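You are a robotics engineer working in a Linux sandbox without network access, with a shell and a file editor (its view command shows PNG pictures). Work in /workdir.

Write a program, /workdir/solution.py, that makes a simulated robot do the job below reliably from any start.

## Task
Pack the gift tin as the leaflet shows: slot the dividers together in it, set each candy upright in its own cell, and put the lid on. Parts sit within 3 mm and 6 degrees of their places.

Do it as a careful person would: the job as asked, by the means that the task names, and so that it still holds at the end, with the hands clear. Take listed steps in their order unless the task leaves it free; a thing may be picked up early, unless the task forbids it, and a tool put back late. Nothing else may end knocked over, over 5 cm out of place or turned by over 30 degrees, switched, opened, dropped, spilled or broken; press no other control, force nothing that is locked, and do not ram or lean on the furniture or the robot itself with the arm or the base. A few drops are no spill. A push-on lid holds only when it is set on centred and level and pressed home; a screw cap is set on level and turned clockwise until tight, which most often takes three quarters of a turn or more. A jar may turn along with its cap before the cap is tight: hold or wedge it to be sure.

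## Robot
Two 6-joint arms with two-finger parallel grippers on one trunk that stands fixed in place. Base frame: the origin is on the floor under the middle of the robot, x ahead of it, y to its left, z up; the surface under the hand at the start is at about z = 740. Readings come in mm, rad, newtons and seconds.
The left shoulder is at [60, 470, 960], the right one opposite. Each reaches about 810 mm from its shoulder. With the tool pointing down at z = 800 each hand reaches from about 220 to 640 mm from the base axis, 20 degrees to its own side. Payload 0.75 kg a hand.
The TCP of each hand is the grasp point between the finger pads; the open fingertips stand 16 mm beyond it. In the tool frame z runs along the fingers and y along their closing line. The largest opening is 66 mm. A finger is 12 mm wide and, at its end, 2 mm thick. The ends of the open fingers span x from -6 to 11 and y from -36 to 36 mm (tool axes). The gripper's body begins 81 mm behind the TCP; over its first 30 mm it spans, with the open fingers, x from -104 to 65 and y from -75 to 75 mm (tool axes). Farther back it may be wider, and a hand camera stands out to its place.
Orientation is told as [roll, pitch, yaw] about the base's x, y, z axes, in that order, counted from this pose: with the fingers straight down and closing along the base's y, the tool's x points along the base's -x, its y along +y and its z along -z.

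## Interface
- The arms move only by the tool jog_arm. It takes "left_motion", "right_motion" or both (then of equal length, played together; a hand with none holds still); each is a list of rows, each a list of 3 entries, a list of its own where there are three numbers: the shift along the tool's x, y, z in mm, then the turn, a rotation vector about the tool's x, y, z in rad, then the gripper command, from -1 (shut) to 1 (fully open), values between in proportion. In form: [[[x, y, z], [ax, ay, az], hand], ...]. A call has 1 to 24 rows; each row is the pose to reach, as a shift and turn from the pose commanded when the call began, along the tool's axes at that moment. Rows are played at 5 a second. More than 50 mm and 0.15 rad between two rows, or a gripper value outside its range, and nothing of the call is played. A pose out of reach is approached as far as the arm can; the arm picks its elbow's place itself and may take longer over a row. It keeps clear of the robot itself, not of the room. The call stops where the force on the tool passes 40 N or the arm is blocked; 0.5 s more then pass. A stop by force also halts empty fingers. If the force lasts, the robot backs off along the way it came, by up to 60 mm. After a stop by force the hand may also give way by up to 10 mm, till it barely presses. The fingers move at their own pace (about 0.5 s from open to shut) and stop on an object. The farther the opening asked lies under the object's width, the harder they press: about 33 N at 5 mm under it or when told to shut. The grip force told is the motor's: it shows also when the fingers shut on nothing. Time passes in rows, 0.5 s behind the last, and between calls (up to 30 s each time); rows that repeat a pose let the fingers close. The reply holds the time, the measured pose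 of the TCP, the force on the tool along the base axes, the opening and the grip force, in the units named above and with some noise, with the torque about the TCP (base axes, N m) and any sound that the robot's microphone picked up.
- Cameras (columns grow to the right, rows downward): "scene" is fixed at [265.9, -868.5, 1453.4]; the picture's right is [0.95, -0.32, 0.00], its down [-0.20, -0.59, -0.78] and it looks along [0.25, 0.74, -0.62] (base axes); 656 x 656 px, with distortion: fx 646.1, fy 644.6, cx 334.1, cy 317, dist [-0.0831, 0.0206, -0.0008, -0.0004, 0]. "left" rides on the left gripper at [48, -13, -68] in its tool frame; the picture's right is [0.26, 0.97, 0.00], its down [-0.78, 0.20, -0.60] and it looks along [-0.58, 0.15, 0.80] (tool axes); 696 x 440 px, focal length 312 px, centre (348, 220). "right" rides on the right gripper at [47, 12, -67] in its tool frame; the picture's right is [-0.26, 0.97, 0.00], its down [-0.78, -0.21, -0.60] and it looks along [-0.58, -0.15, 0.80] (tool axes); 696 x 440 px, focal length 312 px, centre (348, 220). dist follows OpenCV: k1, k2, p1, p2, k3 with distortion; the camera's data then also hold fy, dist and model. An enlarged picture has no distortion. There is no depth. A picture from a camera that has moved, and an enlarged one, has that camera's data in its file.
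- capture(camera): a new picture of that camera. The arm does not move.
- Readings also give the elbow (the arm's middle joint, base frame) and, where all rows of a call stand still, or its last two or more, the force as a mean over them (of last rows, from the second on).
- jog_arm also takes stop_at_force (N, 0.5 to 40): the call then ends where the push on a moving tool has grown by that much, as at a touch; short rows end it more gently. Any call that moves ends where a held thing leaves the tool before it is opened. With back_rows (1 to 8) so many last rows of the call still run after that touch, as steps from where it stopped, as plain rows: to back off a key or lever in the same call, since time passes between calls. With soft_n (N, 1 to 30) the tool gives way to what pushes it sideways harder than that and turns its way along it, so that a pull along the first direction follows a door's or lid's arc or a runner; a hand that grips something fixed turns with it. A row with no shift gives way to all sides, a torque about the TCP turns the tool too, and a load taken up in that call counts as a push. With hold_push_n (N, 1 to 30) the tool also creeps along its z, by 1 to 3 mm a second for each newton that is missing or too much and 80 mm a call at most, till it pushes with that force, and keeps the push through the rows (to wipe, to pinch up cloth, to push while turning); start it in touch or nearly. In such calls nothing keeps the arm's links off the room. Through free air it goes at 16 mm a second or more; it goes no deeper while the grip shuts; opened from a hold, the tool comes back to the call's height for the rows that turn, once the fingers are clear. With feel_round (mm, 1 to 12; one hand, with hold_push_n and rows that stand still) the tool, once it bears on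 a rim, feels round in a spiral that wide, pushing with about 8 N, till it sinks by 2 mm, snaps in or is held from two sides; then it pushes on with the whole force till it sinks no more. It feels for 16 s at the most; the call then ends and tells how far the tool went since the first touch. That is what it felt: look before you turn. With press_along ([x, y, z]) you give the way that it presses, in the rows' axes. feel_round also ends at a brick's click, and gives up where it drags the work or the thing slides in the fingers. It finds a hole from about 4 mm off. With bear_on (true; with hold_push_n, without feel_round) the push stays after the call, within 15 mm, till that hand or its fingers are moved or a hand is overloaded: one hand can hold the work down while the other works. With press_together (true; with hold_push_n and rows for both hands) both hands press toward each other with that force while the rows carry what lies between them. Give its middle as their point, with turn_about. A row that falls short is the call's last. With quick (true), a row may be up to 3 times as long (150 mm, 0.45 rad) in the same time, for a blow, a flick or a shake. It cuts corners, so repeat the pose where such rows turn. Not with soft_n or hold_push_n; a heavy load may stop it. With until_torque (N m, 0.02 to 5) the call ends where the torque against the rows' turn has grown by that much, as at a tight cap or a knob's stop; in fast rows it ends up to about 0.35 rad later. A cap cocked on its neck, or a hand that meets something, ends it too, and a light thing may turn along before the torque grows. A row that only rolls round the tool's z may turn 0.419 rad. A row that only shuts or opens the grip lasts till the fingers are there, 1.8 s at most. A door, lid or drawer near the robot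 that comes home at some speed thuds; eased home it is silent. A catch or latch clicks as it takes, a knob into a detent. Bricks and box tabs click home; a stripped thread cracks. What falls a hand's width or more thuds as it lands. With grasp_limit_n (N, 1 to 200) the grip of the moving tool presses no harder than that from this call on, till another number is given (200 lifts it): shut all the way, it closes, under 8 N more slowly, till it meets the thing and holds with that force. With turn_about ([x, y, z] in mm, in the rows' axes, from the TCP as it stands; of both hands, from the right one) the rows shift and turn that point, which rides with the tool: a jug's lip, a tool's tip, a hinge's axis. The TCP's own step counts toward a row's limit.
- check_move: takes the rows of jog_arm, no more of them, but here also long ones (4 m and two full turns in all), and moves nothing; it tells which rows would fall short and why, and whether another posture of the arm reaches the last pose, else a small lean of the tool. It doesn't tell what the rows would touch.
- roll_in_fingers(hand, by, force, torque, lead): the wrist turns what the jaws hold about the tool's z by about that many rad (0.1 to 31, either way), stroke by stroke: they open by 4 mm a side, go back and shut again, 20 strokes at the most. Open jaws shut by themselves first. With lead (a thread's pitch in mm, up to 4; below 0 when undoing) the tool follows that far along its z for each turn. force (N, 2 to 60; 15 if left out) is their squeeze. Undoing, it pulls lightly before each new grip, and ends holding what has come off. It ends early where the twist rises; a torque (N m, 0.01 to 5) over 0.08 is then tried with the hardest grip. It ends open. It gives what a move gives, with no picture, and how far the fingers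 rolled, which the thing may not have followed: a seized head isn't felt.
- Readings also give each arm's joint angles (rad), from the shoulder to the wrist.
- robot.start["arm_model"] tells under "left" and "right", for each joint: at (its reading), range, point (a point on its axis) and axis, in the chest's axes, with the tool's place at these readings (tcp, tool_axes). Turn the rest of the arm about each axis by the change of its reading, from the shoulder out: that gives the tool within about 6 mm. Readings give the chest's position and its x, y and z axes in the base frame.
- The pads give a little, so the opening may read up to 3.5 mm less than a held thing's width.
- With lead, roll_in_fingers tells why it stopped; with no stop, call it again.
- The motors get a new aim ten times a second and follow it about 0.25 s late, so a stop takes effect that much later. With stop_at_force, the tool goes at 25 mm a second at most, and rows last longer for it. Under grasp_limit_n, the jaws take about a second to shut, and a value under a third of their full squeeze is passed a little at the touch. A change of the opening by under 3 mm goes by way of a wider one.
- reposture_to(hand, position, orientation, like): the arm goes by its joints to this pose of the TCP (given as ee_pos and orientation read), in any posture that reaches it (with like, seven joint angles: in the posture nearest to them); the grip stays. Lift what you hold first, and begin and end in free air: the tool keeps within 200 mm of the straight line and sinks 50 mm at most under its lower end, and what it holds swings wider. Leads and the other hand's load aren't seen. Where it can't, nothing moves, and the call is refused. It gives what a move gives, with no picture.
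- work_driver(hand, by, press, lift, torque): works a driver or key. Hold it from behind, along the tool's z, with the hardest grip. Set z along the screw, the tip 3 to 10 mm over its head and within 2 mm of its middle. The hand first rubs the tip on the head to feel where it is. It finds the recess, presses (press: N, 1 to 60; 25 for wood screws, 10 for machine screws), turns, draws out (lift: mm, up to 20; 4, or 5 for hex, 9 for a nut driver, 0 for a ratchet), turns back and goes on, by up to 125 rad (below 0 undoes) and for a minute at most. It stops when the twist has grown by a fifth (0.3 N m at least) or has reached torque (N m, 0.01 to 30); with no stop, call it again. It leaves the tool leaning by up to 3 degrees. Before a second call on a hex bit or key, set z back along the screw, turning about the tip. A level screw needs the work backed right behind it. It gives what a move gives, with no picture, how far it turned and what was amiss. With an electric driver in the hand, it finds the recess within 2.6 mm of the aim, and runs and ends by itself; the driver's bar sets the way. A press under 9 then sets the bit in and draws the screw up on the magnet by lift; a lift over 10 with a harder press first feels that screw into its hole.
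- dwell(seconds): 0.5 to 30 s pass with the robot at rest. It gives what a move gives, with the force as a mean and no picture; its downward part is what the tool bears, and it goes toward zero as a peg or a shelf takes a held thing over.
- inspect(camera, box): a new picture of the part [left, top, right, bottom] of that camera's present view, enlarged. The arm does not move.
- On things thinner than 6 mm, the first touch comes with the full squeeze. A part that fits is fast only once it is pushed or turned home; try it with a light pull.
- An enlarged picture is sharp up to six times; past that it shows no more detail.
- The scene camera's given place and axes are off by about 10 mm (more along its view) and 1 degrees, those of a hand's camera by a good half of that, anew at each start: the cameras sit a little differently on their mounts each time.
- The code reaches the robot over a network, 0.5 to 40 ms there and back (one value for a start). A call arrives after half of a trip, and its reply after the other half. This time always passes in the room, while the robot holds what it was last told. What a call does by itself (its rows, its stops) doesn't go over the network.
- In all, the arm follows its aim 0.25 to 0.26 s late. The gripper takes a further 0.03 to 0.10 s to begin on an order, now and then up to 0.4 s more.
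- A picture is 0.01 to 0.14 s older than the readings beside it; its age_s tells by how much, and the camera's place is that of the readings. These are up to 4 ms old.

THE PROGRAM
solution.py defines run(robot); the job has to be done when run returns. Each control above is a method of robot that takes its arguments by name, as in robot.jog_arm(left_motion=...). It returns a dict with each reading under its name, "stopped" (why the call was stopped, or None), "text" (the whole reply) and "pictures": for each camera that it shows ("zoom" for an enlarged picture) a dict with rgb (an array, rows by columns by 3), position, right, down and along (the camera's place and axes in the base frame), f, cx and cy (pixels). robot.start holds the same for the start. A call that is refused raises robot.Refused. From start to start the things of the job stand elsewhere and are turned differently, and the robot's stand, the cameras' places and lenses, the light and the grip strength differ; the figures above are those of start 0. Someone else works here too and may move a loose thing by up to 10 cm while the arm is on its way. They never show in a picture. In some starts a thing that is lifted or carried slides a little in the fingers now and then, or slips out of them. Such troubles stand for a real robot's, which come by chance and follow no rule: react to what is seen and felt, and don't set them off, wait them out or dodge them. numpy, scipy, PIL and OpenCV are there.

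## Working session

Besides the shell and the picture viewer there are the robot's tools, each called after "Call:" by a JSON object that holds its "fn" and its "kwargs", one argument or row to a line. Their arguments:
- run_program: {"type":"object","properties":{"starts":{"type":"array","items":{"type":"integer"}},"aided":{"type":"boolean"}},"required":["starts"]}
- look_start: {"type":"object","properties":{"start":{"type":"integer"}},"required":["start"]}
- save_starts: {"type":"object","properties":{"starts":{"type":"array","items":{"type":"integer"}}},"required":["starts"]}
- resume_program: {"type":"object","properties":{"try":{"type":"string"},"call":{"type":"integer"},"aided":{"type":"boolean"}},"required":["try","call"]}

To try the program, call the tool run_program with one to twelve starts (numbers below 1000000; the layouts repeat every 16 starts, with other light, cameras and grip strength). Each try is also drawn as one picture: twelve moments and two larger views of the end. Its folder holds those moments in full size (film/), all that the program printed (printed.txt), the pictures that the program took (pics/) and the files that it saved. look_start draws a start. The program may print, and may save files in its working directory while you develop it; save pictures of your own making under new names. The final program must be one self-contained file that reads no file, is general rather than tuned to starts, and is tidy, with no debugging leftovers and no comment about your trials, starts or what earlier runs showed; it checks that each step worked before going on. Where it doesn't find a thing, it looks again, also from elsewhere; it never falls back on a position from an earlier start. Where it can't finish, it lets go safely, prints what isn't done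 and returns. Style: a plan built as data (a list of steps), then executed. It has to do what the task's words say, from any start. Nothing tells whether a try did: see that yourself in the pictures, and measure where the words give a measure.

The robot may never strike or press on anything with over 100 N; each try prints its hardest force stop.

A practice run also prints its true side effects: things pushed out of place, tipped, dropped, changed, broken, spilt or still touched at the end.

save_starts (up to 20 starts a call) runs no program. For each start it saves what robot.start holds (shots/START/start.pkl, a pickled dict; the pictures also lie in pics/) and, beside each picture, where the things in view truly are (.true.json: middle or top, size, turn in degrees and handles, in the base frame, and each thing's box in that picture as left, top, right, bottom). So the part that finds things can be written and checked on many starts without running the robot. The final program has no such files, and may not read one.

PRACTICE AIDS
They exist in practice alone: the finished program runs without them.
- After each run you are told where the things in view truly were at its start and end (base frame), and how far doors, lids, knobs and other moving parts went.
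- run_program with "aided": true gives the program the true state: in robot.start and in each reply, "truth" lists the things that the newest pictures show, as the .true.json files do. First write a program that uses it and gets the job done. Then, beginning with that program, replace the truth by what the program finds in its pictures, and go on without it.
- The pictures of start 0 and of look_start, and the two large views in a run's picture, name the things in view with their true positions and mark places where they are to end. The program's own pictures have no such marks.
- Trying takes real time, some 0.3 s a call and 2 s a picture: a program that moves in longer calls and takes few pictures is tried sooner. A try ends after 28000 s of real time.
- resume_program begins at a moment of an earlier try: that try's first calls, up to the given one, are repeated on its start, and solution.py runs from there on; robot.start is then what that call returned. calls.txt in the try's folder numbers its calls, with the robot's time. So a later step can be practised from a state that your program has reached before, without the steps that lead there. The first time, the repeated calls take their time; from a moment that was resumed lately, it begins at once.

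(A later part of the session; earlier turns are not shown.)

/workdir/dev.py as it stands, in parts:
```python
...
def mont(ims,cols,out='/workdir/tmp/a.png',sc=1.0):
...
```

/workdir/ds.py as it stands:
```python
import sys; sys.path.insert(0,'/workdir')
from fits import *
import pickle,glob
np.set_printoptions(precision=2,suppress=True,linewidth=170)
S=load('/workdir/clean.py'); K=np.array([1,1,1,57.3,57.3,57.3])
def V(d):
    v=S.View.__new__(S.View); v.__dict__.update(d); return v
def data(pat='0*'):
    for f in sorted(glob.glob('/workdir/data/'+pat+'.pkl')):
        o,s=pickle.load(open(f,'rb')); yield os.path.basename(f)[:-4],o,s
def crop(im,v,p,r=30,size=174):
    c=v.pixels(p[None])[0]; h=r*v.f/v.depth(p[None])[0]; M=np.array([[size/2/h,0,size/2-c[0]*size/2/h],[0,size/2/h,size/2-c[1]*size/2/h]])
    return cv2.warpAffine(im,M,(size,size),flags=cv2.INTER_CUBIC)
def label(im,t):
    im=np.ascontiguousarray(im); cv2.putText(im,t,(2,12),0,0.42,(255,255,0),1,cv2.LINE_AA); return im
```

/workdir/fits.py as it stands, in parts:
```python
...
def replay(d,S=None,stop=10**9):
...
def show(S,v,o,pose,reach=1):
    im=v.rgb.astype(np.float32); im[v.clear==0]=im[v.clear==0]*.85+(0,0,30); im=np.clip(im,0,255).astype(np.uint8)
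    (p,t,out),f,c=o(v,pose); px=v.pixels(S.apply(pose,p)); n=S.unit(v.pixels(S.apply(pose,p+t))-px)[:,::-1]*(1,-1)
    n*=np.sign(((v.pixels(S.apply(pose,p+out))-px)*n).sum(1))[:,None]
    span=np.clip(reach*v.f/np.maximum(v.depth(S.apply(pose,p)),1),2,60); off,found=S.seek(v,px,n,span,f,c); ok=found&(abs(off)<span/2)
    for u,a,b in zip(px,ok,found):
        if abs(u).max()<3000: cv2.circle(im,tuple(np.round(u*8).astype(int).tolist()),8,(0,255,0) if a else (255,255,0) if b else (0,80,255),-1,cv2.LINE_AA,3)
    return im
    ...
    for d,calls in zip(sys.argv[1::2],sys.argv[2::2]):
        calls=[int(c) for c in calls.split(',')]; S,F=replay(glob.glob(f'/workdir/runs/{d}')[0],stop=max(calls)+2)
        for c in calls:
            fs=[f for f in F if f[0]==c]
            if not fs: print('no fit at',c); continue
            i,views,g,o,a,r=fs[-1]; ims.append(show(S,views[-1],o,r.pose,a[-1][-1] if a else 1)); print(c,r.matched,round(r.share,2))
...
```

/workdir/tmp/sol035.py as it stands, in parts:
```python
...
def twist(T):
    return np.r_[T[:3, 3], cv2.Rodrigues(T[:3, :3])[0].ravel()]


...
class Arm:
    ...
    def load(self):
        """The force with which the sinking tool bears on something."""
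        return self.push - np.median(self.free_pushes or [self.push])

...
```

Call:
{"fn": "run_program", "kwargs": {
  "starts": [64,65,66,67,68,69,70,71,72,73,74,75],
  "aided": true
}}

```text
start 64: the program ran to its end; ended at 3563 s after 1675 calls; force stops 0; side effects: none; picture: runs/035_start64/film.png
truly, at the start (base frame, mm): gift tin middle [433.0, -62.0, 761.0], turned -175.0 degrees; short divider middle [373.0, 235.0, 756.0], turned 26.0 degrees; long divider middle [391.0, 199.0, 756.0], turned 26.0 degrees; short divider middle [409.0, 163.0, 756.0], turned 26.0 degrees; long divider middle [427.0, 127.0, 756.0], turned 26.0 degrees; pecan praline middle [280.0, -129.0, 755.0], turned 19.0 degrees; divinity candy middle [620.0, -111.0, 755.0], turned 171.0 degrees; pecan praline middle [623.0, -277.0, 755.0], turned 93.0 degrees; foil truffle middle [613.0, -176.0, 755.0], turned 64.0 degrees; pecan praline middle [405.0, -375.0, 759.0], turned -55.0 degrees; pecan chocolate middle [668.0, -411.0, 755.0], turned 76.0 degrees; divinity candy middle [313.0, -318.0, 755.0], turned -92.0 degrees; pecan praline middle [696.0, -480.0, 755.0], turned 6.0 degrees; window lid middle [630.0, 202.0, 759.0], turned -90.0 degrees; candy tray middle [475.0, -370.0, 744.0], turned -90.0 degrees; divider block middle [400.0, 181.0, 747.0], turned -64.0 degrees
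truly, at the end (base frame, mm): gift tin middle [335.0, -4.0, 768.0], turned -171.0 degrees; short divider middle [368.0, 240.0, 756.0], turned 28.0 degrees; long divider middle [392.0, 206.0, 755.0], turned 10.0 degrees; short divider middle [405.0, 169.0, 756.0], turned 28.0 degrees; long divider middle [419.0, 141.0, 755.0], turned 28.0 degrees; pecan praline middle [280.0, -129.0, 755.0], turned 19.0 degrees; divinity candy middle [620.0, -111.0, 755.0], turned 171.0 degrees; pecan chocolate middle [330.0, -190.0, 755.0], turned 9.0 degrees; pecan praline middle [623.0, -277.0, 755.0], turned 93.0 degrees; foil truffle middle [613.0, -176.0, 755.0], turned 64.0 degrees; pecan praline middle [405.0, -375.0, 759.0], turned -55.0 degrees; pecan chocolate middle [668.0, -411.0, 755.0], turned 76.0 degrees; divinity candy middle [313.0, -318.0, 755.0], turned -92.0 degrees; pecan praline middle [696.0, -480.0, 755.0], turned 6.0 degrees; window lid middle [630.0, 202.0, 759.0], turned -90.0 degrees; red flavor card middle [479.0, 488.0, 766.0], turned -90.0 degrees
pack long divider 0 0.5: the long divider cannot be set down
pack long divider 0 0.5: the left arm stopped: out of reach
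pack long divider 0 0.5: the long divider cannot be brought to its place
pack long divider 0 0.5: the left arm stopped: stopped in row 19 (left hand): the held thing left the tool; the commanded pose is now the measured one
pack long divider 0 0.5: the long divider is not where it was
NOT DONE pack long divider 0 0.5
calls 1675 pics 472 cpu 323

start 65: the program ran to its end; ended at 3736 s after 1872 calls; force stops 0; side effects: none; picture: runs/035_start65/film.png
truly, at the start (base frame, mm): gift tin middle [548.0, -97.0, 761.0], turned 2.0 degrees; short divider middle [389.0, 190.0, 756.0], turned 1.0 degrees; long divider middle [389.0, 150.0, 756.0], turned 1.0 degrees; short divider middle [390.0, 110.0, 756.0], turned 1.0 degrees; long divider middle [390.0, 70.0, 756.0], turned 1.0 degrees; pecan praline middle [410.0, -527.0, 755.0], turned -57.0 degrees; divinity candy middle [651.0, -259.0, 755.0], turned -4.0 degrees; pecan chocolate middle [305.0, -311.0, 755.0], turned 38.0 degrees; pecan praline middle [300.0, -238.0, 755.0], turned 129.0 degrees; foil truffle middle [587.0, -224.0, 755.0], turned 85.0 degrees; pecan praline middle [344.0, -40.0, 755.0], turned 148.0 degrees; pecan chocolate middle [517.0, -324.0, 759.0], turned -121.0 degrees; divinity candy middle [435.0, -317.0, 759.0], turned 166.0 degrees; pecan praline middle [529.0, -447.0, 759.0], turned -48.0 degrees; window lid middle [664.0, 194.0, 759.0], turned 143.0 degrees; divider block middle [390.0, 130.0, 747.0], turned -89.0 degrees
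truly, at the end (base frame, mm): gift tin middle [356.0, -48.0, 761.0], turned 3.0 degrees; short divider middle [384.0, -46.0, 753.0], turned 94.0 degrees; long divider middle [353.0, -21.0, 753.0], turned 3.0 degrees; short divider middle [326.0, -50.0, 753.0], turned -86.0 degrees; long divider middle [357.0, -74.0, 753.0], turned 3.0 degrees; pecan praline middle [124.0, -169.0, 61.0], turned 170.0 degrees; divinity candy middle [651.0, -259.0, 755.0], turned -4.0 degrees; pecan chocolate middle [305.0, -311.0, 755.0], turned 38.0 degrees; pecan praline middle [362.0, -54.0, 760.0], turned 173.0 degrees; foil truffle middle [587.0, -224.0, 755.0], turned 85.0 degrees; pecan praline middle [413.0, -45.0, 758.0], turned -177.0 degrees; divinity candy middle [435.0, -317.0, 759.0], turned 166.0 degrees; pecan praline middle [414.0, -100.0, 758.0], turned 0.0 degrees; window lid middle [664.0, 194.0, 759.0], turned 143.0 degrees; sign post middle [433.0, 552.0, 788.0], turned -90.0 degrees; blue flavor card middle [431.0, 488.0, 766.0], turned -90.0 degrees
pack praline 1 0: injected drop
pack praline 1 0: no grip reaches both places
pack praline 1 0: the right arm stopped: stopped in row 5 (right hand): the held thing left the tool; the commanded pose is now the measured one
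pack praline 1 0: no grip reaches both places
pack praline 1 0: no grip reaches both places
NOT DONE pack praline 1 0
calls 1872 pics 635 cpu 437

start 66: the program ran to its end; ended at 1492 s after 1036 calls; force stops 0; side effects: none; picture: runs/035_start66/film.png
truly, at the start (base frame, mm): gift tin middle [392.0, -86.0, 761.0], turned 18.0 degrees; short divider middle [373.0, 211.0, 756.0], turned 5.0 degrees; long divider middle [377.0, 171.0, 756.0], turned 5.0 degrees; short divider middle [381.0, 131.0, 756.0], turned 5.0 degrees; long divider middle [384.0, 91.0, 756.0], turned 5.0 degrees; pecan praline middle [454.0, -222.0, 755.0], turned 0.0 degrees; divinity candy middle [615.0, -273.0, 755.0], turned -50.0 degrees; pecan chocolate middle [608.0, -72.0, 755.0], turned 155.0 degrees; pecan praline middle [395.0, -377.0, 759.0], turned 92.0 degrees; foil truffle middle [681.0, -291.0, 755.0], turned 152.0 degrees; pecan praline middle [596.0, -434.0, 755.0], turned -165.0 degrees; pecan chocolate middle [602.0, -185.0, 755.0], turned 75.0 degrees; divinity candy middle [666.0, -153.0, 755.0], turned -120.0 degrees; pecan praline middle [420.0, -458.0, 759.0], turned 146.0 degrees; window lid middle [610.0, 182.0, 759.0], turned -89.0 degrees; divider block middle [379.0, 151.0, 747.0], turned -85.0 degrees
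truly, at the end (base frame, mm): gift tin middle [360.0, -30.0, 761.0], turned 8.0 degrees; short divider middle [332.0, -34.0, 753.0], turned -81.0 degrees; long divider middle [365.0, -57.0, 753.0], turned -172.0 degrees; short divider middle [389.0, -26.0, 753.0], turned 99.0 degrees; long divider middle [357.0, -4.0, 753.0], turned -172.0 degrees; pecan praline middle [425.0, -74.0, 758.0], turned 7.0 degrees; divinity candy middle [352.0, 22.0, 758.0], turned 8.0 degrees; pecan chocolate middle [309.0, -92.0, 758.0], turned 9.0 degrees; pecan praline middle [302.0, -39.0, 758.0], turned -175.0 degrees; foil truffle middle [361.0, -30.0, 758.0], turned -111.0 degrees; pecan praline middle [295.0, 13.0, 758.0], turned 6.0 degrees; pecan chocolate middle [411.0, 30.0, 758.0], turned -173.0 degrees; divinity candy middle [368.0, -83.0, 758.0], turned -172.0 degrees; pecan praline middle [419.0, -23.0, 758.0], turned 6.0 degrees; window lid middle [360.0, -30.0, 790.0], turned -172.0 degrees; sign post middle [433.0, 552.0, 788.0], turned -90.0 degrees
pack praline -1 0: the praline is not where it was
calls 1036 pics 184 cpu 51

start 67: the program ran to its end; ended at 923 s after 538 calls; force stops 0; side effects: none; picture: runs/035_start67/film.png
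truly, at the start (base frame, mm): gift tin middle [532.0, 3.0, 761.0], turned 137.0 degrees; short divider middle [390.0, 320.0, 756.0], turned -14.0 degrees; long divider middle [380.0, 281.0, 756.0], turned -14.0 degrees; short divider middle [371.0, 242.0, 756.0], turned -14.0 degrees; long divider middle [361.0, 204.0, 756.0], turned -14.0 degrees; pecan praline middle [352.0, 70.0, 755.0], turned -96.0 degrees; divinity candy middle [646.0, -228.0, 755.0], turned 29.0 degrees; pecan chocolate middle [374.0, -225.0, 759.0], turned -55.0 degrees; pecan praline middle [296.0, -206.0, 755.0], turned 108.0 degrees; foil truffle middle [454.0, -322.0, 759.0], turned 141.0 degrees; pecan praline middle [566.0, -244.0, 759.0], turned 84.0 degrees; pecan chocolate middle [296.0, 21.0, 755.0], turned -3.0 degrees; divinity candy middle [327.0, -93.0, 755.0], turned 164.0 degrees; pecan praline middle [665.0, -342.0, 755.0], turned -45.0 degrees; window lid middle [675.0, 286.0, 759.0], turned 121.0 degrees; candy tray middle [469.0, -304.0, 744.0], turned -91.0 degrees
truly, at the end (base frame, mm): gift tin middle [532.0, 3.0, 761.0], turned 137.0 degrees; short divider middle [390.0, 320.0, 756.0], turned -14.0 degrees; long divider middle [380.0, 281.0, 756.0], turned -14.0 degrees; short divider middle [371.0, 242.0, 756.0], turned -14.0 degrees; long divider middle [361.0, 204.0, 756.0], turned -14.0 degrees; pecan praline middle [451.0, -241.0, 759.0], turned -120.0 degrees; divinity candy middle [646.0, -228.0, 755.0], turned 29.0 degrees; pecan chocolate middle [374.0, -225.0, 759.0], turned -55.0 degrees; pecan praline middle [296.0, -206.0, 755.0], turned 108.0 degrees; foil truffle middle [454.0, -322.0, 759.0], turned 141.0 degrees; pecan praline middle [566.0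, -244.0, 759.0], turned 84.0 degrees; pecan chocolate middle [370.0, -143.0, 755.0], turned 1.0 degrees; pecan praline middle [665.0, -342.0, 755.0], turned -45.0 degrees; window lid middle [675.0, 286.0, 759.0], turned 121.0 degrees; blue flavor card middle [431.0, 588.0, 766.0], turned -90.0 degrees; sign post middle [433.0, 652.0, 788.0], turned -90.0 degrees
bring tin: the tin is not where it was
bring tin: the tin is not where it was
bring tin: the tin is not where it was
bring tin: the tin is not where it was
bring tin: the tin is not where it was
NOT DONE bring_tin
calls 538 pics 198 cpu 61

start 68: the program ran to its end; ended at 1295 s after 823 calls; force stops 0; side effects: none; picture: runs/035_start68/film.png
truly, at the start (base frame, mm): gift tin middle [554.0, 30.0, 761.0], turned -177.0 degrees; short divider middle [386.0, 363.0, 756.0], turned 14.0 degrees; long divider middle [396.0, 324.0, 756.0], turned 14.0 degrees; short divider middle [406.0, 285.0, 756.0], turned 14.0 degrees; long divider middle [416.0, 247.0, 756.0], turned 14.0 degrees; pecan praline middle [268.0, 36.0, 755.0], turned -114.0 degrees; divinity candy middle [385.0, -156.0, 759.0], turned 168.0 degrees; pecan chocolate middle [518.0, -383.0, 755.0], turned 81.0 degrees; pecan praline middle [357.0, -304.0, 759.0], turned -11.0 degrees; foil truffle middle [606.0, -116.0, 755.0], turned 112.0 degrees; pecan praline middle [364.0, -30.0, 755.0], turned 149.0 degrees; pecan chocolate middle [524.0, -319.0, 759.0], turned -134.0 degrees; divinity candy middle [481.0, -259.0, 759.0], turned -11.0 degrees; pecan praline middle [370.0, 44.0, 755.0], turned -80.0 degrees; window lid middle [641.0, 313.0, 759.0], turned 172.0 degrees; divider block middle [401.0,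 305.0, 747.0], turned -76.0 degrees
truly, at the end (base frame, mm): gift tin middle [355.0, -1.0, 761.0], turned -177.0 degrees; short divider middle [326.0, -3.0, 753.0], turned -87.0 degrees; long divider middle [356.0, -28.0, 753.0], turned -177.0 degrees; short divider middle [384.0, 1.0, 753.0], turned 93.0 degrees; long divider middle [354.0, 26.0, 753.0], turned 3.0 degrees; pecan praline middle [350.0, -217.0, 759.0], turned -119.0 degrees; divinity candy middle [385.0, -156.0, 759.0], turned 168.0 degrees; pecan chocolate middle [518.0, -383.0, 755.0], turned 81.0 degrees; foil truffle middle [606.0, -116.0, 755.0], turned 112.0 degrees; pecan praline middle [412.0, -236.0, 759.0], turned -179.0 degrees; pecan chocolate middle [524.0, -319.0, 759.0], turned -134.0 degrees; divinity candy middle [481.0, -259.0, 759.0], turned -12.0 degrees; pecan praline middle [298.0, -1.0, 760.0], turned -90.0 degrees; window lid middle [641.0, 313.0, 759.0], turned 172.0 degrees; blue flavor card middle [381.0, 638.0, 766.0], turned -90.0 degrees; red flavor card middle [429.0, 638.0, 766.0], turned -90.0 degrees
pack praline -1 1: injected drop
pack praline -1 1: no grip reaches both places
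pack praline -1 1: no grip reaches both places
pack praline -1 1: no grip reaches both places
pack praline -1 1: no grip reaches both places
NOT DONE pack praline -1 1
calls 823 pics 222 cpu 73

start 69: the program ran to its end; ended at 1871 s after 1145 calls; force stops 0; side effects: none; picture: runs/035_start69/film.png
truly, at the start (base frame, mm): gift tin middle [494.0, 68.0, 761.0], turned -93.0 degrees; short divider middle [395.0, 380.0, 756.0], turned -6.0 degrees; long divider middle [391.0, 340.0, 756.0], turned -6.0 degrees; short divider middle [387.0, 300.0, 756.0], turned -6.0 degrees; long divider middle [383.0, 261.0, 756.0], turned -6.0 degrees; pecan praline middle [555.0, -110.0, 759.0], turned -41.0 degrees; divinity candy middle [621.0, 66.0, 755.0], turned -156.0 degrees; pecan chocolate middle [346.0, 123.0, 755.0], turned -93.0 degrees; pecan praline middle [371.0, 181.0, 755.0], turned -3.0 degrees; foil truffle middle [389.0, -173.0, 755.0], turned -92.0 degrees; pecan praline middle [376.0, -88.0, 755.0], turned 98.0 degrees; pecan chocolate middle [314.0, -121.0, 755.0], turned 41.0 degrees; divinity candy middle [561.0, -202.0, 759.0], turned -167.0 degrees; pecan praline middle [287.0, -3.0, 755.0], turned -138.0 degrees; window lid middle [633.0, 359.0, 759.0], turned -79.0 degrees; candy tray middle [550.0, -200.0, 744.0], turned -94.0 degrees
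truly, at the end (base frame, mm): gift tin middle [347.0, 5.0, 761.0], turned -94.0 degrees; short divider middle [345.0, -24.0, 753.0], turned 176.0 degrees; long divider middle [374.0, 3.0, 753.0], turned 86.0 degrees; short divider middle [349.0, 34.0, 753.0], turned 177.0 degrees; long divider middle [320.0, 6.0, 753.0], turned 86.0 degrees; pecan praline middle [404.0, 58.0, 758.0], turned -93.0 degrees; divinity candy middle [405.0, 11.0, 760.0], turned 52.0 degrees; pecan chocolate middle [298.0, 67.0, 758.0], turned -92.0 degrees; pecan praline middle [350.0, 63.0, 758.0], turned -94.0 degrees; foil truffle middle [389.0, -173.0, 755.0], turned -92.0 degrees; pecan praline middle [291.0, -51.0, 758.0], turned 86.0 degrees; pecan chocolate middle [396.0, -56.0, 758.0], turned -92.0 degrees; divinity candy middle [293.0, 8.0, 758.0], turned -92.0 degrees; pecan praline middle [343.0, -54.0, 758.0], turned 86.0 degrees; window lid middle [633.0, 359.0, 759.0], turned -79.0 degrees; divider block middle [389.0, 320.0, 747.0], turned -96.0 degrees
bring tin: the left arm stopped: stopped in row 5 (left hand): the held thing left the tool; the commanded pose is now the measured one
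pack divinity 0 -1: injected drop
pack divinity 0 -1: no grip reaches both places
pack divinity 0 -1: no grip reaches both places
pack divinity 0 -1: no grip reaches both places
pack divinity 0 -1: no grip reaches both places
NOT DONE pack divinity 0 -1
calls 1145 pics 273 cpu 86

start 70: the program ran to its end; ended at 1985 s after 1303 calls; force stops 0; side effects: none; picture: runs/035_start70/film.png
truly, at the start (base frame, mm): gift tin middle [568.0, -16.0, 761.0], turned 3.0 degrees; short divider middle [358.0, 262.0, 756.0], turned 5.0 degrees; long divider middle [362.0, 222.0, 756.0], turned 5.0 degrees; short divider middle [366.0, 182.0, 756.0], turned 5.0 degrees; long divider middle [369.0, 142.0, 756.0], turned 5.0 degrees; pecan praline middle [569.0, -278.0, 759.0], turned 140.0 degrees; divinity candy middle [648.0, -179.0, 755.0], turned -144.0 degrees; pecan chocolate middle [399.0, -356.0, 759.0], turned -26.0 degrees; pecan praline middle [387.0, 51.0, 755.0], turned -113.0 degrees; foil truffle middle [640.0, -409.0, 755.0], turned 129.0 degrees; pecan chocolate middle [340.0, -87.0, 755.0], turned 158.0 degrees; divinity candy middle [307.0, -373.0, 755.0], turned -144.0 degrees; pecan praline middle [567.0, -363.0, 759.0], turned 179.0 degrees; window lid middle [657.0, 317.0, 759.0], turned 35.0 degrees; candy tray middle [475.0, -270.0, 744.0], turned -90.0 degrees; divider block middle [364.0, 202.0, 747.0], turned -85.0 degrees
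truly, at the end (base frame, mm): gift tin middle [361.0, 1.0, 761.0], turned 3.0 degrees; short divider middle [332.0, -1.0, 753.0], turned -87.0 degrees; long divider middle [362.0, -26.0, 753.0], turned -177.0 degrees; short divider middle [390.0, 3.0, 753.0], turned 93.0 degrees; long divider middle [359.0, 28.0, 753.0], turned 3.0 degrees; pecan praline middle [420.0, 4.0, 758.0], turned -177.0 degrees; divinity candy middle [648.0, -179.0, 755.0], turned -144.0 degrees; pecan chocolate middle [416.0, 56.0, 758.0], turned -176.0 degrees; pecan praline middle [421.0, -49.0, 758.0], turned -177.0 degrees; foil truffle middle [640.0, -409.0, 755.0], turned 129.0 degrees; pecan praline middle [300.0, 52.0, 758.0], turned 3.0 degrees; pecan chocolate middle [362.0, -56.0, 760.0], turned 135.0 degrees; divinity candy middle [307.0, -373.0, 755.0], turned -144.0 degrees; pecan praline middle [302.0, -3.0, 758.0], turned -177.0 degrees; window lid middle [657.0, 317.0, 759.0], turned 35.0 degrees; blue flavor card middle [431.0, 588.0, 766.0], turned -90.0 degrees
pack long divider 0 0.5: the long divider is not in the fingers
pack praline -1 1: the praline is not where it was
pack chocolate -1 -1: injected drop
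pack chocolate -1 -1: no grip reaches both places
pack chocolate -1 -1: no grip reaches both places
pack chocolate -1 -1: no grip reaches both places
pack chocolate -1 -1: no grip reaches both places
NOT DONE pack chocolate -1 -1
calls 1303 pics 310 cpu 98

start 71: the program ran to its end; ended at 2508 s after 1543 calls; force stops 0; side effects: none; picture: runs/035_start71/film.png
truly, at the start (base frame, mm): gift tin middle [561.0, 142.0, 761.0], turned -180.0 degrees; short divider middle [424.0, 405.0, 756.0], turned -20.0 degrees; long divider middle [410.0, 367.0, 756.0], turned -20.0 degrees; short divider middle [397.0, 329.0, 756.0], turned -20.0 degrees; long divider middle [383.0, 292.0, 756.0], turned -20.0 degrees; pecan praline middle [434.0, -324.0, 755.0], turned -172.0 degrees; divinity candy middle [654.0, -320.0, 755.0], turned 134.0 degrees; pecan chocolate middle [386.0, 111.0, 755.0], turned -65.0 degrees; pecan praline middle [535.0, -158.0, 759.0], turned -110.0 degrees; foil truffle middle [316.0, 69.0, 755.0], turned -164.0 degrees; pecan praline middle [314.0, -74.0, 755.0], turned 98.0 degrees; pecan chocolate middle [598.0, 1.0, 755.0], turned 25.0 degrees; divinity candy middle [572.0, -89.0, 759.0], turned 3.0 degrees; pecan praline middle [685.0, -229.0, 755.0], turned -56.0 degrees; window lid middle [734.0, 407.0, 759.0], turned -4.0 degrees; candy tray middle [473.0, -169.0, 744.0], turned -90.0 degrees
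truly, at the end (base frame, mm): gift tin middle [345.0, 51.0, 761.0], turned -179.0 degrees; short divider middle [316.0, 51.0, 753.0], turned -89.0 degrees; long divider middle [346.0, 24.0, 753.0], turned 1.0 degrees; short divider middle [375.0, 52.0, 753.0], turned 90.0 degrees; long divider middle [345.0, 78.0, 753.0], turned 1.0 degrees; pecan praline middle [286.0, 50.0, 758.0], turned -2.0 degrees; divinity candy middle [344.0, 103.0, 758.0], turned -175.0 degrees; pecan chocolate middle [289.0, -4.0, 758.0], turned -177.0 degrees; pecan praline middle [286.0, 103.0, 758.0], turned -1.0 degrees; foil truffle middle [345.0, 51.0, 758.0], turned 103.0 degrees; pecan praline middle [404.0, 53.0, 758.0], turned -177.0 degrees; pecan chocolate middle [403.0, 105.0, 758.0], turned -178.0 degrees; divinity candy middle [346.0, -2.0, 758.0], turned 0.0 degrees; pecan praline middle [405.0, 1.0, 758.0], turned 1.0 degrees; window lid middle [344.0, 52.0, 790.0], turned 1.0 degrees; divider block middle [404.0, 348.0, 747.0], turned -110.0 degrees
pack chocolate 1 1: injected drop
pack chocolate 1 1: the chocolate cannot be brought to its place
pack chocolate 1 1: the chocolate cannot be brought to its place
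pack chocolate 1 1: the chocolate cannot be brought to its place
pack chocolate -1 -1: injected drop
calls 1543 pics 327 cpu 222

start 72: the program ran to its end; ended at 1688 s after 1166 calls; force stops 0; side effects: none; picture: runs/035_start72/film.png
truly, at the start (base frame, mm): gift tin middle [512.0, 24.0, 761.0], turned 178.0 degrees; short divider middle [380.0, 344.0, 756.0], turned 17.0 degrees; long divider middle [392.0, 305.0, 756.0], turned 17.0 degrees; short divider middle [403.0, 267.0, 756.0], turned 17.0 degrees; long divider middle [415.0, 229.0, 756.0], turned 17.0 degrees; pecan praline middle [661.0, -226.0, 755.0], turned 167.0 degrees; divinity candy middle [295.0, -381.0, 755.0], turned -134.0 degrees; pecan chocolate middle [293.0, 73.0, 755.0], turned 152.0 degrees; pecan praline middle [363.0, 58.0, 755.0], turned -62.0 degrees; foil truffle middle [539.0, -178.0, 759.0], turned -97.0 degrees; pecan chocolate middle [290.0, -250.0, 755.0], turned -160.0 degrees; divinity candy middle [669.0, -330.0, 755.0], turned -73.0 degrees; pecan praline middle [599.0, -414.0, 755.0], turned -173.0 degrees; window lid middle [631.0, 304.0, 759.0], turned -102.0 degrees; candy tray middle [475.0, -270.0, 744.0], turned -90.0 degrees; divider block middle [397.0, 286.0, 747.0], turned -73.0 degrees
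truly, at the end (base frame, mm): gift tin middle [360.0, -10.0, 761.0], turned 179.0 degrees; short divider middle [330.0, -9.0, 753.0], turned 88.0 degrees; long divider middle [359.0, -36.0, 753.0], turned 179.0 degrees; short divider middle [389.0, -10.0, 753.0], turned 88.0 degrees; long divider middle [360.0, 17.0, 753.0], turned -1.0 degrees; pecan praline middle [419.0, -11.0, 758.0], turned 179.0 degrees; divinity candy middle [362.0, 44.0, 758.0], turned 179.0 degrees; pecan chocolate middle [420.0, 42.0, 758.0], turned -1.0 degrees; pecan praline middle [303.0, 47.0, 758.0], turned -2.0 degrees; foil truffle middle [361.0, -11.0, 758.0], turned 17.0 degrees; pecan praline middle [300.0, -7.0, 758.0], turned 178.0 degrees; pecan chocolate middle [301.0, -61.0, 758.0], turned 179.0 degrees; divinity candy middle [359.0, -64.0, 758.0], turned 178.0 degrees; pecan praline middle [417.0, -64.0, 758.0], turned -180.0 degrees; window lid middle [361.0, -9.0, 790.0], turned 179.0 degrees; blue flavor card middle [431.0, 588.0, 766.0], turned -90.0 degrees
pack praline 1 0: injected drop
pack truffle 0 0: the truffle is not where it was
calls 1166 pics 221 cpu 59

start 73: the program ran to its end; ended at 1955 s after 1175 calls; force stops 0; side effects: none; picture: runs/035_start73/film.png
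truly, at the start (base frame, mm): gift tin middle [478.0, -34.0, 761.0], turned -15.0 degrees; short divider middle [401.0, 264.0, 756.0], turned -6.0 degrees; long divider middle [396.0, 224.0, 756.0], turned -6.0 degrees; short divider middle [392.0, 184.0, 756.0], turned -6.0 degrees; long divider middle [388.0, 145.0, 756.0], turned -6.0 degrees; pecan praline middle [295.0, -105.0, 755.0], turned -149.0 degrees; divinity candy middle [311.0, 48.0, 755.0], turned 87.0 degrees; pecan chocolate middle [376.0, -227.0, 759.0], turned 126.0 degrees; pecan praline middle [415.0, -301.0, 759.0], turned 59.0 degrees; foil truffle middle [610.0, -256.0, 755.0], turned 159.0 degrees; pecan praline middle [656.0, -330.0, 755.0], turned -85.0 degrees; pecan chocolate middle [643.0, 44.0, 755.0], turned -66.0 degrees; divinity candy middle [504.0, -342.0, 759.0], turned -29.0 degrees; pecan praline middle [342.0, -352.0, 759.0], turned -52.0 degrees; window lid middle [627.0, 243.0, 759.0], turned 170.0 degrees; candy tray middle [414.0, -305.0, 744.0], turned -106.0 degrees
truly, at the end (base frame, mm): gift tin middle [351.0, 4.0, 761.0], turned -5.0 degrees; short divider middle [381.0, 1.0, 753.0], turned 85.0 degrees; long divider middle [354.0, 31.0, 753.0], turned 175.0 degrees; short divider middle [323.0, 6.0, 753.0], turned -95.0 degrees; long divider middle [350.0, -23.0, 753.0], turned -5.0 degrees; pecan praline middle [298.0, 61.0, 758.0], turned -7.0 degrees; divinity candy middle [487.0, -266.0, 759.0], turned -1.0 degrees; pecan chocolate middle [288.0, -45.0, 758.0], turned 175.0 degrees; pecan praline middle [405.0, -56.0, 758.0], turned 174.0 degrees; foil truffle middle [610.0, -256.0, 755.0], turned 159.0 degrees; pecan praline middle [293.0, 9.0,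 758.0], turned -7.0 degrees; pecan chocolate middle [414.0, 50.0, 758.0], turned 173.0 degrees; divinity candy middle [354.0, 54.0, 760.0], turned -55.0 degrees; pecan praline middle [411.0, -3.0, 758.0], turned 174.0 degrees; window lid middle [627.0, 243.0, 759.0], turned 170.0 degrees; candy tray middle [414.0, -305.0, 744.0], turned -106.0 degrees
bring tin: the right arm stopped: stopped in row 4 (right hand): the held thing left the tool; the commanded pose is now the measured one
pack divinity 0 1: injected drop
pack divinity 0 1: no grip reaches both places
pack divinity 0 1: no grip reaches both places
pack divinity 0 1: no grip reaches both places
pack divinity 0 1: no grip reaches both places
NOT DONE pack divinity 0 1
calls 1175 pics 288 cpu 98

start 74: the program ran to its end; ended at 1681 s after 1136 calls; force stops 0; side effects: none; picture: runs/035_start74/film.png
truly, at the start (base frame, mm): gift tin middle [594.0, 73.0, 761.0], turned -168.0 degrees; short divider middle [420.0, 399.0, 756.0], turned -5.0 degrees; long divider middle [417.0, 359.0, 756.0], turned -5.0 degrees; short divider middle [413.0, 319.0, 756.0], turned -5.0 degrees; long divider middle [410.0, 279.0, 756.0], turned -5.0 degrees; pecan praline middle [341.0, -247.0, 755.0], turned -172.0 degrees; divinity candy middle [538.0, -368.0, 755.0], turned -53.0 degrees; pecan chocolate middle [437.0, 43.0, 755.0], turned 165.0 degrees; pecan praline middle [651.0, -352.0, 755.0], turned -138.0 degrees; foil truffle middle [635.0, -93.0, 755.0], turned 101.0 degrees; pecan praline middle [284.0, -276.0, 755.0], turned -152.0 degrees; pecan chocolate middle [432.0, -277.0, 759.0], turned -96.0 degrees; divinity candy middle [466.0, -143.0, 759.0], turned -126.0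 degrees; pecan praline middle [400.0, 135.0, 755.0], turned -40.0 degrees; window lid middle [734.0, 319.0, 759.0], turned -114.0 degrees; candy tray middle [475.0, -220.0, 744.0], turned -90.0 degrees
truly, at the end (base frame, mm): gift tin middle [352.0, -1.0, 761.0], turned -177.0 degrees; short divider middle [324.0, -1.0, 753.0], turned -87.0 degrees; long divider middle [354.0, -27.0, 753.0], turned -177.0 degrees; short divider middle [382.0, 1.0, 753.0], turned 93.0 degrees; long divider middle [351.0, 26.0, 753.0], turned 3.0 degrees; pecan praline middle [414.0, -52.0, 758.0], turned 2.0 degrees; divinity candy middle [350.0, 53.0, 758.0], turned 3.0 degrees; pecan chocolate middle [410.0, 56.0, 758.0], turned 4.0 degrees; pecan praline middle [293.0, -3.0, 758.0], turned -177.0 degrees; foil truffle middle [353.0, -2.0, 758.0], turned -131.0 degrees; pecan praline middle [412.0, 2.0, 758.0], turned 3.0 degrees; pecan chocolate middle [297.0, -55.0, 758.0], turned -178.0 degrees; divinity candy middle [356.0, -54.0, 758.0], turned 179.0 degrees; pecan praline middle [291.0, 50.0, 758.0], turned -178.0 degrees; window lid middle [353.0, 0.0, 790.0], turned -177.0 degrees; blue flavor card middle [431.0, 638.0, 766.0], turned -90.0 degrees
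pack praline -1 0: injected drop
pack chocolate 1 1: injected drop
calls 1136 pics 225 cpu 59

start 75: the program ran to its end; ended at 1311 s after 795 calls; force stops 0; side effects: none; picture: runs/035_start75/film.png
truly, at the start (base frame, mm): gift tin middle [511.0, 110.0, 761.0], turned -169.0 degrees; short divider middle [377.0, 378.0, 756.0], turned -10.0 degrees; long divider middle [371.0, 339.0, 756.0], turned -10.0 degrees; short divider middle [364.0, 299.0, 756.0], turned -10.0 degrees; long divider middle [357.0, 260.0, 756.0], turned -10.0 degrees; pecan praline middle [574.0, -178.0, 759.0], turned -106.0 degrees; divinity candy middle [475.0, -31.0, 755.0], turned -109.0 degrees; pecan chocolate middle [613.0, -328.0, 755.0], turned -26.0 degrees; pecan praline middle [364.0, 125.0, 755.0], turned -112.0 degrees; foil truffle middle [377.0, -240.0, 759.0], turned 131.0 degrees; pecan praline middle [406.0, -105.0, 759.0], turned -171.0 degrees; pecan chocolate middle [293.0, 39.0, 755.0], turned -132.0 degrees; divinity candy middle [541.0, -71.0, 759.0], turned -78.0 degrees; pecan praline middle [302.0, -217.0, 755.0], turned -44.0 degrees; window lid middle [643.0, 397.0, 759.0], turned -78.0 degrees; candy tray middle [475.0, -170.0, 744.0], turned -90.0 degrees
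truly, at the end (base frame, mm): gift tin middle [340.0, 46.0, 761.0], turned -178.0 degrees; short divider middle [310.0, 45.0, 753.0], turned 91.0 degrees; long divider middle [340.0, 19.0, 753.0], turned 2.0 degrees; short divider middle [369.0, 46.0, 753.0], turned 92.0 degrees; long divider middle [339.0, 73.0, 753.0], turned 2.0 degrees; pecan praline middle [574.0, -178.0, 759.0], turned -106.0 degrees; divinity candy middle [475.0, -31.0, 755.0], turned -109.0 degrees; pecan chocolate middle [613.0, -328.0, 755.0], turned -26.0 degrees; pecan praline middle [445.0, -177.0, 759.0], turned 178.0 degrees; foil truffle middle [377.0, -240.0, 759.0], turned 131.0 degrees; pecan praline middle [338.0, 46.0, 760.0], turned 124.0 degrees; pecan chocolate middle [308.0, -97.0, 755.0], turned -117.0 degrees; divinity candy middle [541.0, -71.0, 759.0], turned -78.0 degrees; pecan praline middle [302.0, -217.0, 755.0], turned -44.0 degrees; window lid middle [643.0, 397.0, 759.0], turned -78.0 degrees; divider block middle [367.0, 319.0, 747.0], turned -100.0 degrees
pack praline -1 1: injected drop
pack praline -1 1: no grip reaches both places
pack praline -1 1: no grip reaches both places
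pack praline -1 1: no grip reaches both places
pack praline -1 1: no grip reaches both places
NOT DONE pack praline -1 1
calls 795 pics 221 cpu 75
```

```bash
cd /workdir; grep -v '~' runs/035_start64/notes.txt | head -90 | cut -c1-190; echo; grep -v '~' runs/035_start67/notes.txt | grep -E "fit tin|transfer|TROUBLE|calib" | head -40 | cut -c1-170
```

```text
[0] == survey
[69]    calib right 375 0.93
[72]    calib right 248 0.88
[74]    calib right 200 0.93
[76]    calib right 229 0.89
[78]    calib right 159 0.92
[81]    calib right 179 0.96
[86]    calib left 268 0.7
[88]    calib left 271 0.71
[90]    calib left 275 0.72
[92]    calib left 265 0.69
[94]    calib left 269 0.7
[96]    calib left 270 0.7
[96]    rack long divider 138 0.21
[96]    rack short divider 141 0.28
[96]    rack long divider 124 0.26
[96]    rack short divider 103 0.25
[101]    confirm praline [ 626.31 -290.12] praline 1.0 [ 624.87 -289.33]
[105]    confirm chocolate [ 668.12 -425.6 ] chocolate 1.0 [ 667.04 -425.79]
[107]    confirm truffle [ 618.36 -188.3 ] truffle 1.0 [ 617.81 -189.92]
[109]    confirm praline [289.36 -90.34] divinity 0.0 [ 294.53 -109.85]
[112]    confirm praline [ 694.7  -494.06] praline 1.0 [ 693.67 -494.11]
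[114]    confirm praline [ 406.18 -383.57] praline 1.0 [ 404.51 -382.99]
[116]    confirm divinity [ 625.37 -123.22] divinity 1.0 [ 624.95 -123.31]
[118]    confirm chocolate [ 334.73 -195.99] chocolate 1.0 [ 332.57 -197.24]
[120]    confirm praline [ 285.9  -134.66] praline 1.0 [ 284.08 -136.43]
[122]    confirm divinity [ 315.03 -324.18] divinity 1.0 [ 312.58 -325.31]
[124]    confirm divinity [594.8  -73.21] divinity 0.0 [581.43 -88.32]
[126]    confirm truffle [ 590.64 -136.74] divinity 0.02 [ 603.87 -121.54]
[128]    confirm praline [ 595.38 -219.62] truffle 0.05 [ 603.02 -197.68]
[128]    stock pral[ 625 -289] choc[ 667 -426] truf[ 618 -190] pral[ 694 -494] pral[ 405 -383] divi[ 625 -123] choc[ 333 -197] pral[ 284 -136] divi[ 313 -325] 
[128] == bring_tin
[128] transfer right tin [440.25 -69.96] -> [350. -10.] lean 0 [0.91 0.68 1.51 0.06 0.93 0.9 ]
[131]    fit tin 204 0.95 [ 0.18 -0.81 -0.24 -0.07  0.34 -0.02]
[142]    gripped tin 2.7 [ 0.59 -0.99  0.07  0.1   0.07 -0.19] [0.18 0.51 0.33]
[152]    put tin [ 0.55  0.53  2.24  0.57 -0.16  0.23] 2.8
[160]    calib left 248 0.65
[162]    calib left 244 0.64
[164]    calib left 241 0.63
[166]    calib left 249 0.65
[168]    calib left 251 0.66
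[173]    calib right 228 0.88
[175]    calib right 237 0.92
[177]    calib right 241 0.93
[179]    calib right 231 0.9
[181]    calib right 227 0.92
[181] == pack long divider 0 0.5
[181] INJECT plan {1: 'table', 3: 'table'}
[181] transfer left long divider [437.4  149.19] -> [350.72  18.29] lean 0 [-1.    0.88  1.16  0.    1.11 -1.05]
[185]    fit long divider 88 1.0 [-7.96 -4.76  0.   -0.    0.   -0.09]
[195]    gripped long divider 1.1 [-0.04 -1.22 -0.4   0.11  0.    0.13] [ 0.04 -0.09  0.2 ]
[198]    fit tin 19 0.12 [ 0.99 -0.02  0.06  0.07  0.04 -1.18]
[198] TROUBLE the tin is not where it was
[204]    calib right 387 0.9
[207]    calib right 220 0.88
[215]    rim ends -0.3 -0.4 along -0.8 z 57.0 F 0.1
[225]    levelled ends -46.5 44.1 along 1.6 z 10.6 F 7.7
[229]    fit tin 18 0.11 [ 1.73 -2.99  0.43  0.11  0.14 -1.08]
[229] TROUBLE the tin is not where it was
[234]    calib right 218 0.89
[236]    calib right 191 0.88
[241]    fit tin 10 0.06 [ 1.63 -1.14  0.21  0.03  0.11 -0.11]
[241] TROUBLE the tin is not where it was
[247]    calib right 190 0.87
[249]    calib right 190 0.87
[257]    rim ends -0.2 -0.2 along -0.4 z 57.9 F 0.2
[267]    levelled ends -45.9 45.0 along 1.1 z 10.4 F 5.9
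[272]    fit tin 12 0.08 [ 3.22  0.65  0.11  0.02  0.12 -0.52]
[272] TROUBLE the tin is not where it was
[277]    calib right 193 0.88
[280]    calib right 252 0.88
[285]    fit tin 7 0.04 [ 4.05 -0.86  0.32  0.    0.19  0.16]
[285] TROUBLE the tin is not where it was
[291]    calib right 188 0.97
[294]    calib right 262 0.86
[301]    rim ends -0.0 -0.4 along -0.1 z 58.0 F -0.5
[312]    levelled ends -45.8 45.2 along 0.5 z 10.7 F 7.1
[317]    fit tin 7 0.04 [ 3.36  0.24  0.16 -0.01  0.14  0.14]
[317] TROUBLE the tin is not where it was
[323]    calib right 249 0.88
[325]    calib right 225 0.9
[329]    fit tin 15 0.1 [ 4.13  1.8   0.08  0.09  0.16 -1.09]
[329] TROUBLE the tin is not where it was
[335]    calib right 239 0.85
[337]    calib right 293 0.85
[345]    rim ends -0.2 -0.9 along -0.2 z 57.2 F -0.3
[355]    levelled ends -45.9 45.2 along 0.1 z 12.1 F 7.2
[360]    fit tin 9 0.06 [ 3.38 -0.39  0.22 -0.01  0.15  0.15]
[360] TROUBLE the tin is not where it was
[366]    calib right 308 0.82

[71]    calib left 226 0.63
[73]    calib left 222 0.61
[75]    calib left 221 0.61
[77]    calib left 227 0.62
[79]    calib left 224 0.61
[81]    calib left 224 0.61
[86]    calib right 291 0.77
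[89]    calib right 201 0.93
[91]    calib right 212 0.88
[93]    calib right 192 0.96
[95]    calib right 166 0.91
[97]    calib right 200 0.93
[97] transfer right praline [354.89  69.74] -> [ 450. -240.] lean -20 [0.42 0.53 1.9  0.5  0.52 1.93]
[122] transfer right chocolate [295.09  25.48] -> [ 370. -140.] lean 0 [ 0.82  0.63  1.66 -0.02  0.85  0.83]
[146] transfer right divinity [318.81 -89.88] -> [ 430. -140.] lean 0 [ 0.73  0.75  1.43 -0.02  0.97  0.74]
[169] transfer left tin [531.11   8.64] -> [360.   0.] lean 0 [-0.95  0.67  1.55  0.    0.92 -1.26]
[174]    fit tin 29 0.14 [ 0.01  3.97 -0.49 -0.02  0.01 -0.15]
[174] TROUBLE! Trouble('the tin is not where it was') False
[183]    calib left 214 0.68
[185]    calib left 217 0.68
[260] transfer left tin [531.11   8.64] -> [360.   0.] lean 0 [-0.95  0.67  1.55  0.    0.92 -1.26]
[264]    fit tin 25 0.12 [-0.    3.93 -0.51 -0.04  0.03 -0.12]
[264] TROUBLE! Trouble('the tin is not where it was') False
[273]    calib left 209 0.6
[275]    calib left 218 0.62
[350] transfer left tin [531.11   8.64] -> [360.   0.] lean 0 [-0.95  0.67  1.55  0.    0.92 -1.26]
[354]    fit tin 28 0.13 [ 0.01  3.87 -0.73  0.02  0.08 -0.11]
[354] TROUBLE! Trouble('the tin is not where it was') False
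[363]    calib left 213 0.6
[365]    calib left 217 0.62
[440] transfer left tin [531.11   8.64] -> [360.   0.] lean 0 [-0.95  0.67  1.55  0.    0.92 -1.26]
[444]    fit tin 24 0.11 [-0.    4.04 -0.43 -0.06  0.04 -0.11]
[444] TROUBLE! Trouble('the tin is not where it was') False
[453]    calib left 215 0.68
[455]    calib left 218 0.68
[530] transfer left tin [531.11   8.64] -> [360.   0.] lean 0 [-0.95  0.67  1.55  0.    0.92 -1.26]
[534]    fit tin 29 0.14 [ 0.    3.68 -0.8   0.08  0.08 -0.13]
[534] TROUBLE! Trouble('the tin is not where it was') False
```

View /workdir/runs/035_start64/film.png

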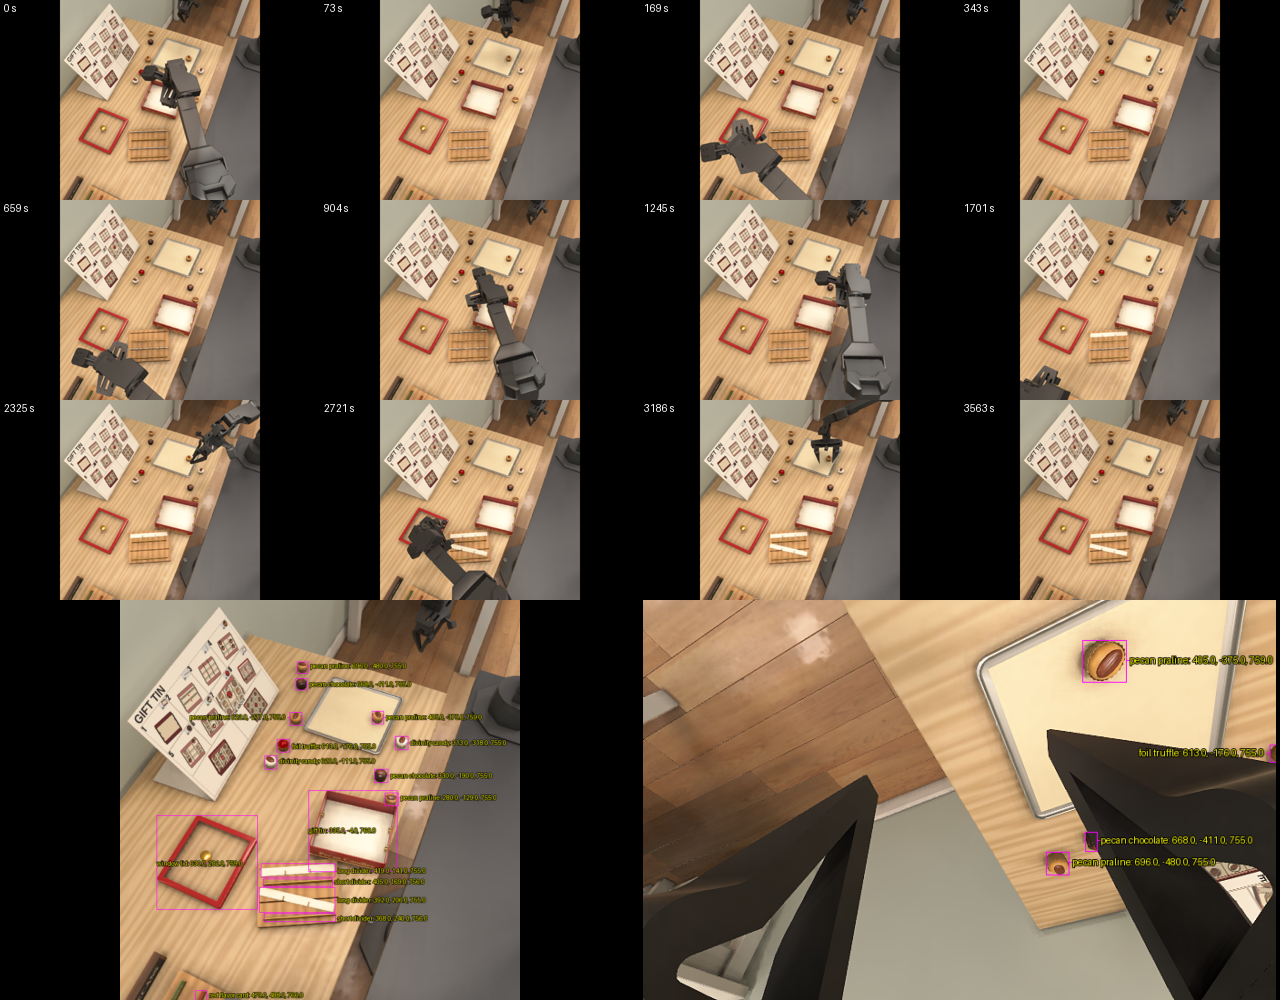

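```bash
cd /workdir && cat > tmp/v2.py <<'E'
import sys; sys.path.insert(0,'/workdir')
from ds import *
ims=[]
for a in sys.argv[2:]:
    d,calls=a.split(':'); calls=[int(c) for c in calls.split(',')]
    S,F=replay(glob.glob(f'/workdir/runs/{d}')[0],load(sys.argv[1]),stop=max(calls)+2)
    for c in calls:
        fs=[f for f in F if f[0]==c]
        if not fs: print('no fit at',c); continue
        i,views,g,o,a,r=max(fs,key=lambda f:f[5].matched); ims.append(label(show(S,views[-1],o,r.pose,a[-1][-1] if a else 1),str(c))); print(c,r.matched,round(r.share,2),S.twist(r.pose)*K)
mont(ims,2)
E
python tmp/v2.py /workdir/tmp/sol035.py 035_start64:86,88,160 035_start67:71; ls runs/035_start64/pics | head -3;  grep -h "calib" runs/035_start*/notes.txt | awk '{print $3,$5}' | sort | uniq -c | awk '$3<0.8' | tr '\n' ';'
```

```text
86 268 0.7 [442.92 -27.58 726.74   3.98  -0.05   3.72]
88 271 0.71 [443.25 -27.68 727.38   4.03  -0.76   3.8 ]
160 248 0.65 [354.16  34.83 738.59   7.88   0.11   5.24]
71 226 0.63 [543.     6.59 737.84  -2.25  -1.98 134.02]
000_left.json
000_left.png
000_right.json
      2 left 0.54;      1 left 0.55;      1 left 0.56;      3 left 0.57;      1 left 0.58;      3 left 0.59;      3 left 0.6;     10 left 0.61;      7 left 0.62;      3 left 0.63;      3 left 0.64;      3 left 0.65;      2 left 0.66;      3 left 0.67;      8 left 0.68;      4 left 0.69;      5 left 0.7;      6 left 0.71;      6 left 0.72;      4 left 0.74;      2 left 0.76;      2 left 0.77;      4 left 0.78;      3 left 0.79;      1 right 0.35;      1 right 0.36;      1 right 0.37;      1 right 0.41;      1 right 0.42;      1 right 0.63;      1 right 0.64;      5 right 0.65;      2 right 0.66;      4 right 0.67;      5 right 0.68;      2 right 0.69;      3 right 0.7;      5 right 0.71;      2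 right 0.73;      2 right 0.74;      3 right 0.75;      5 right 0.76;      3 right 0.77;      1 right 0.79;
```

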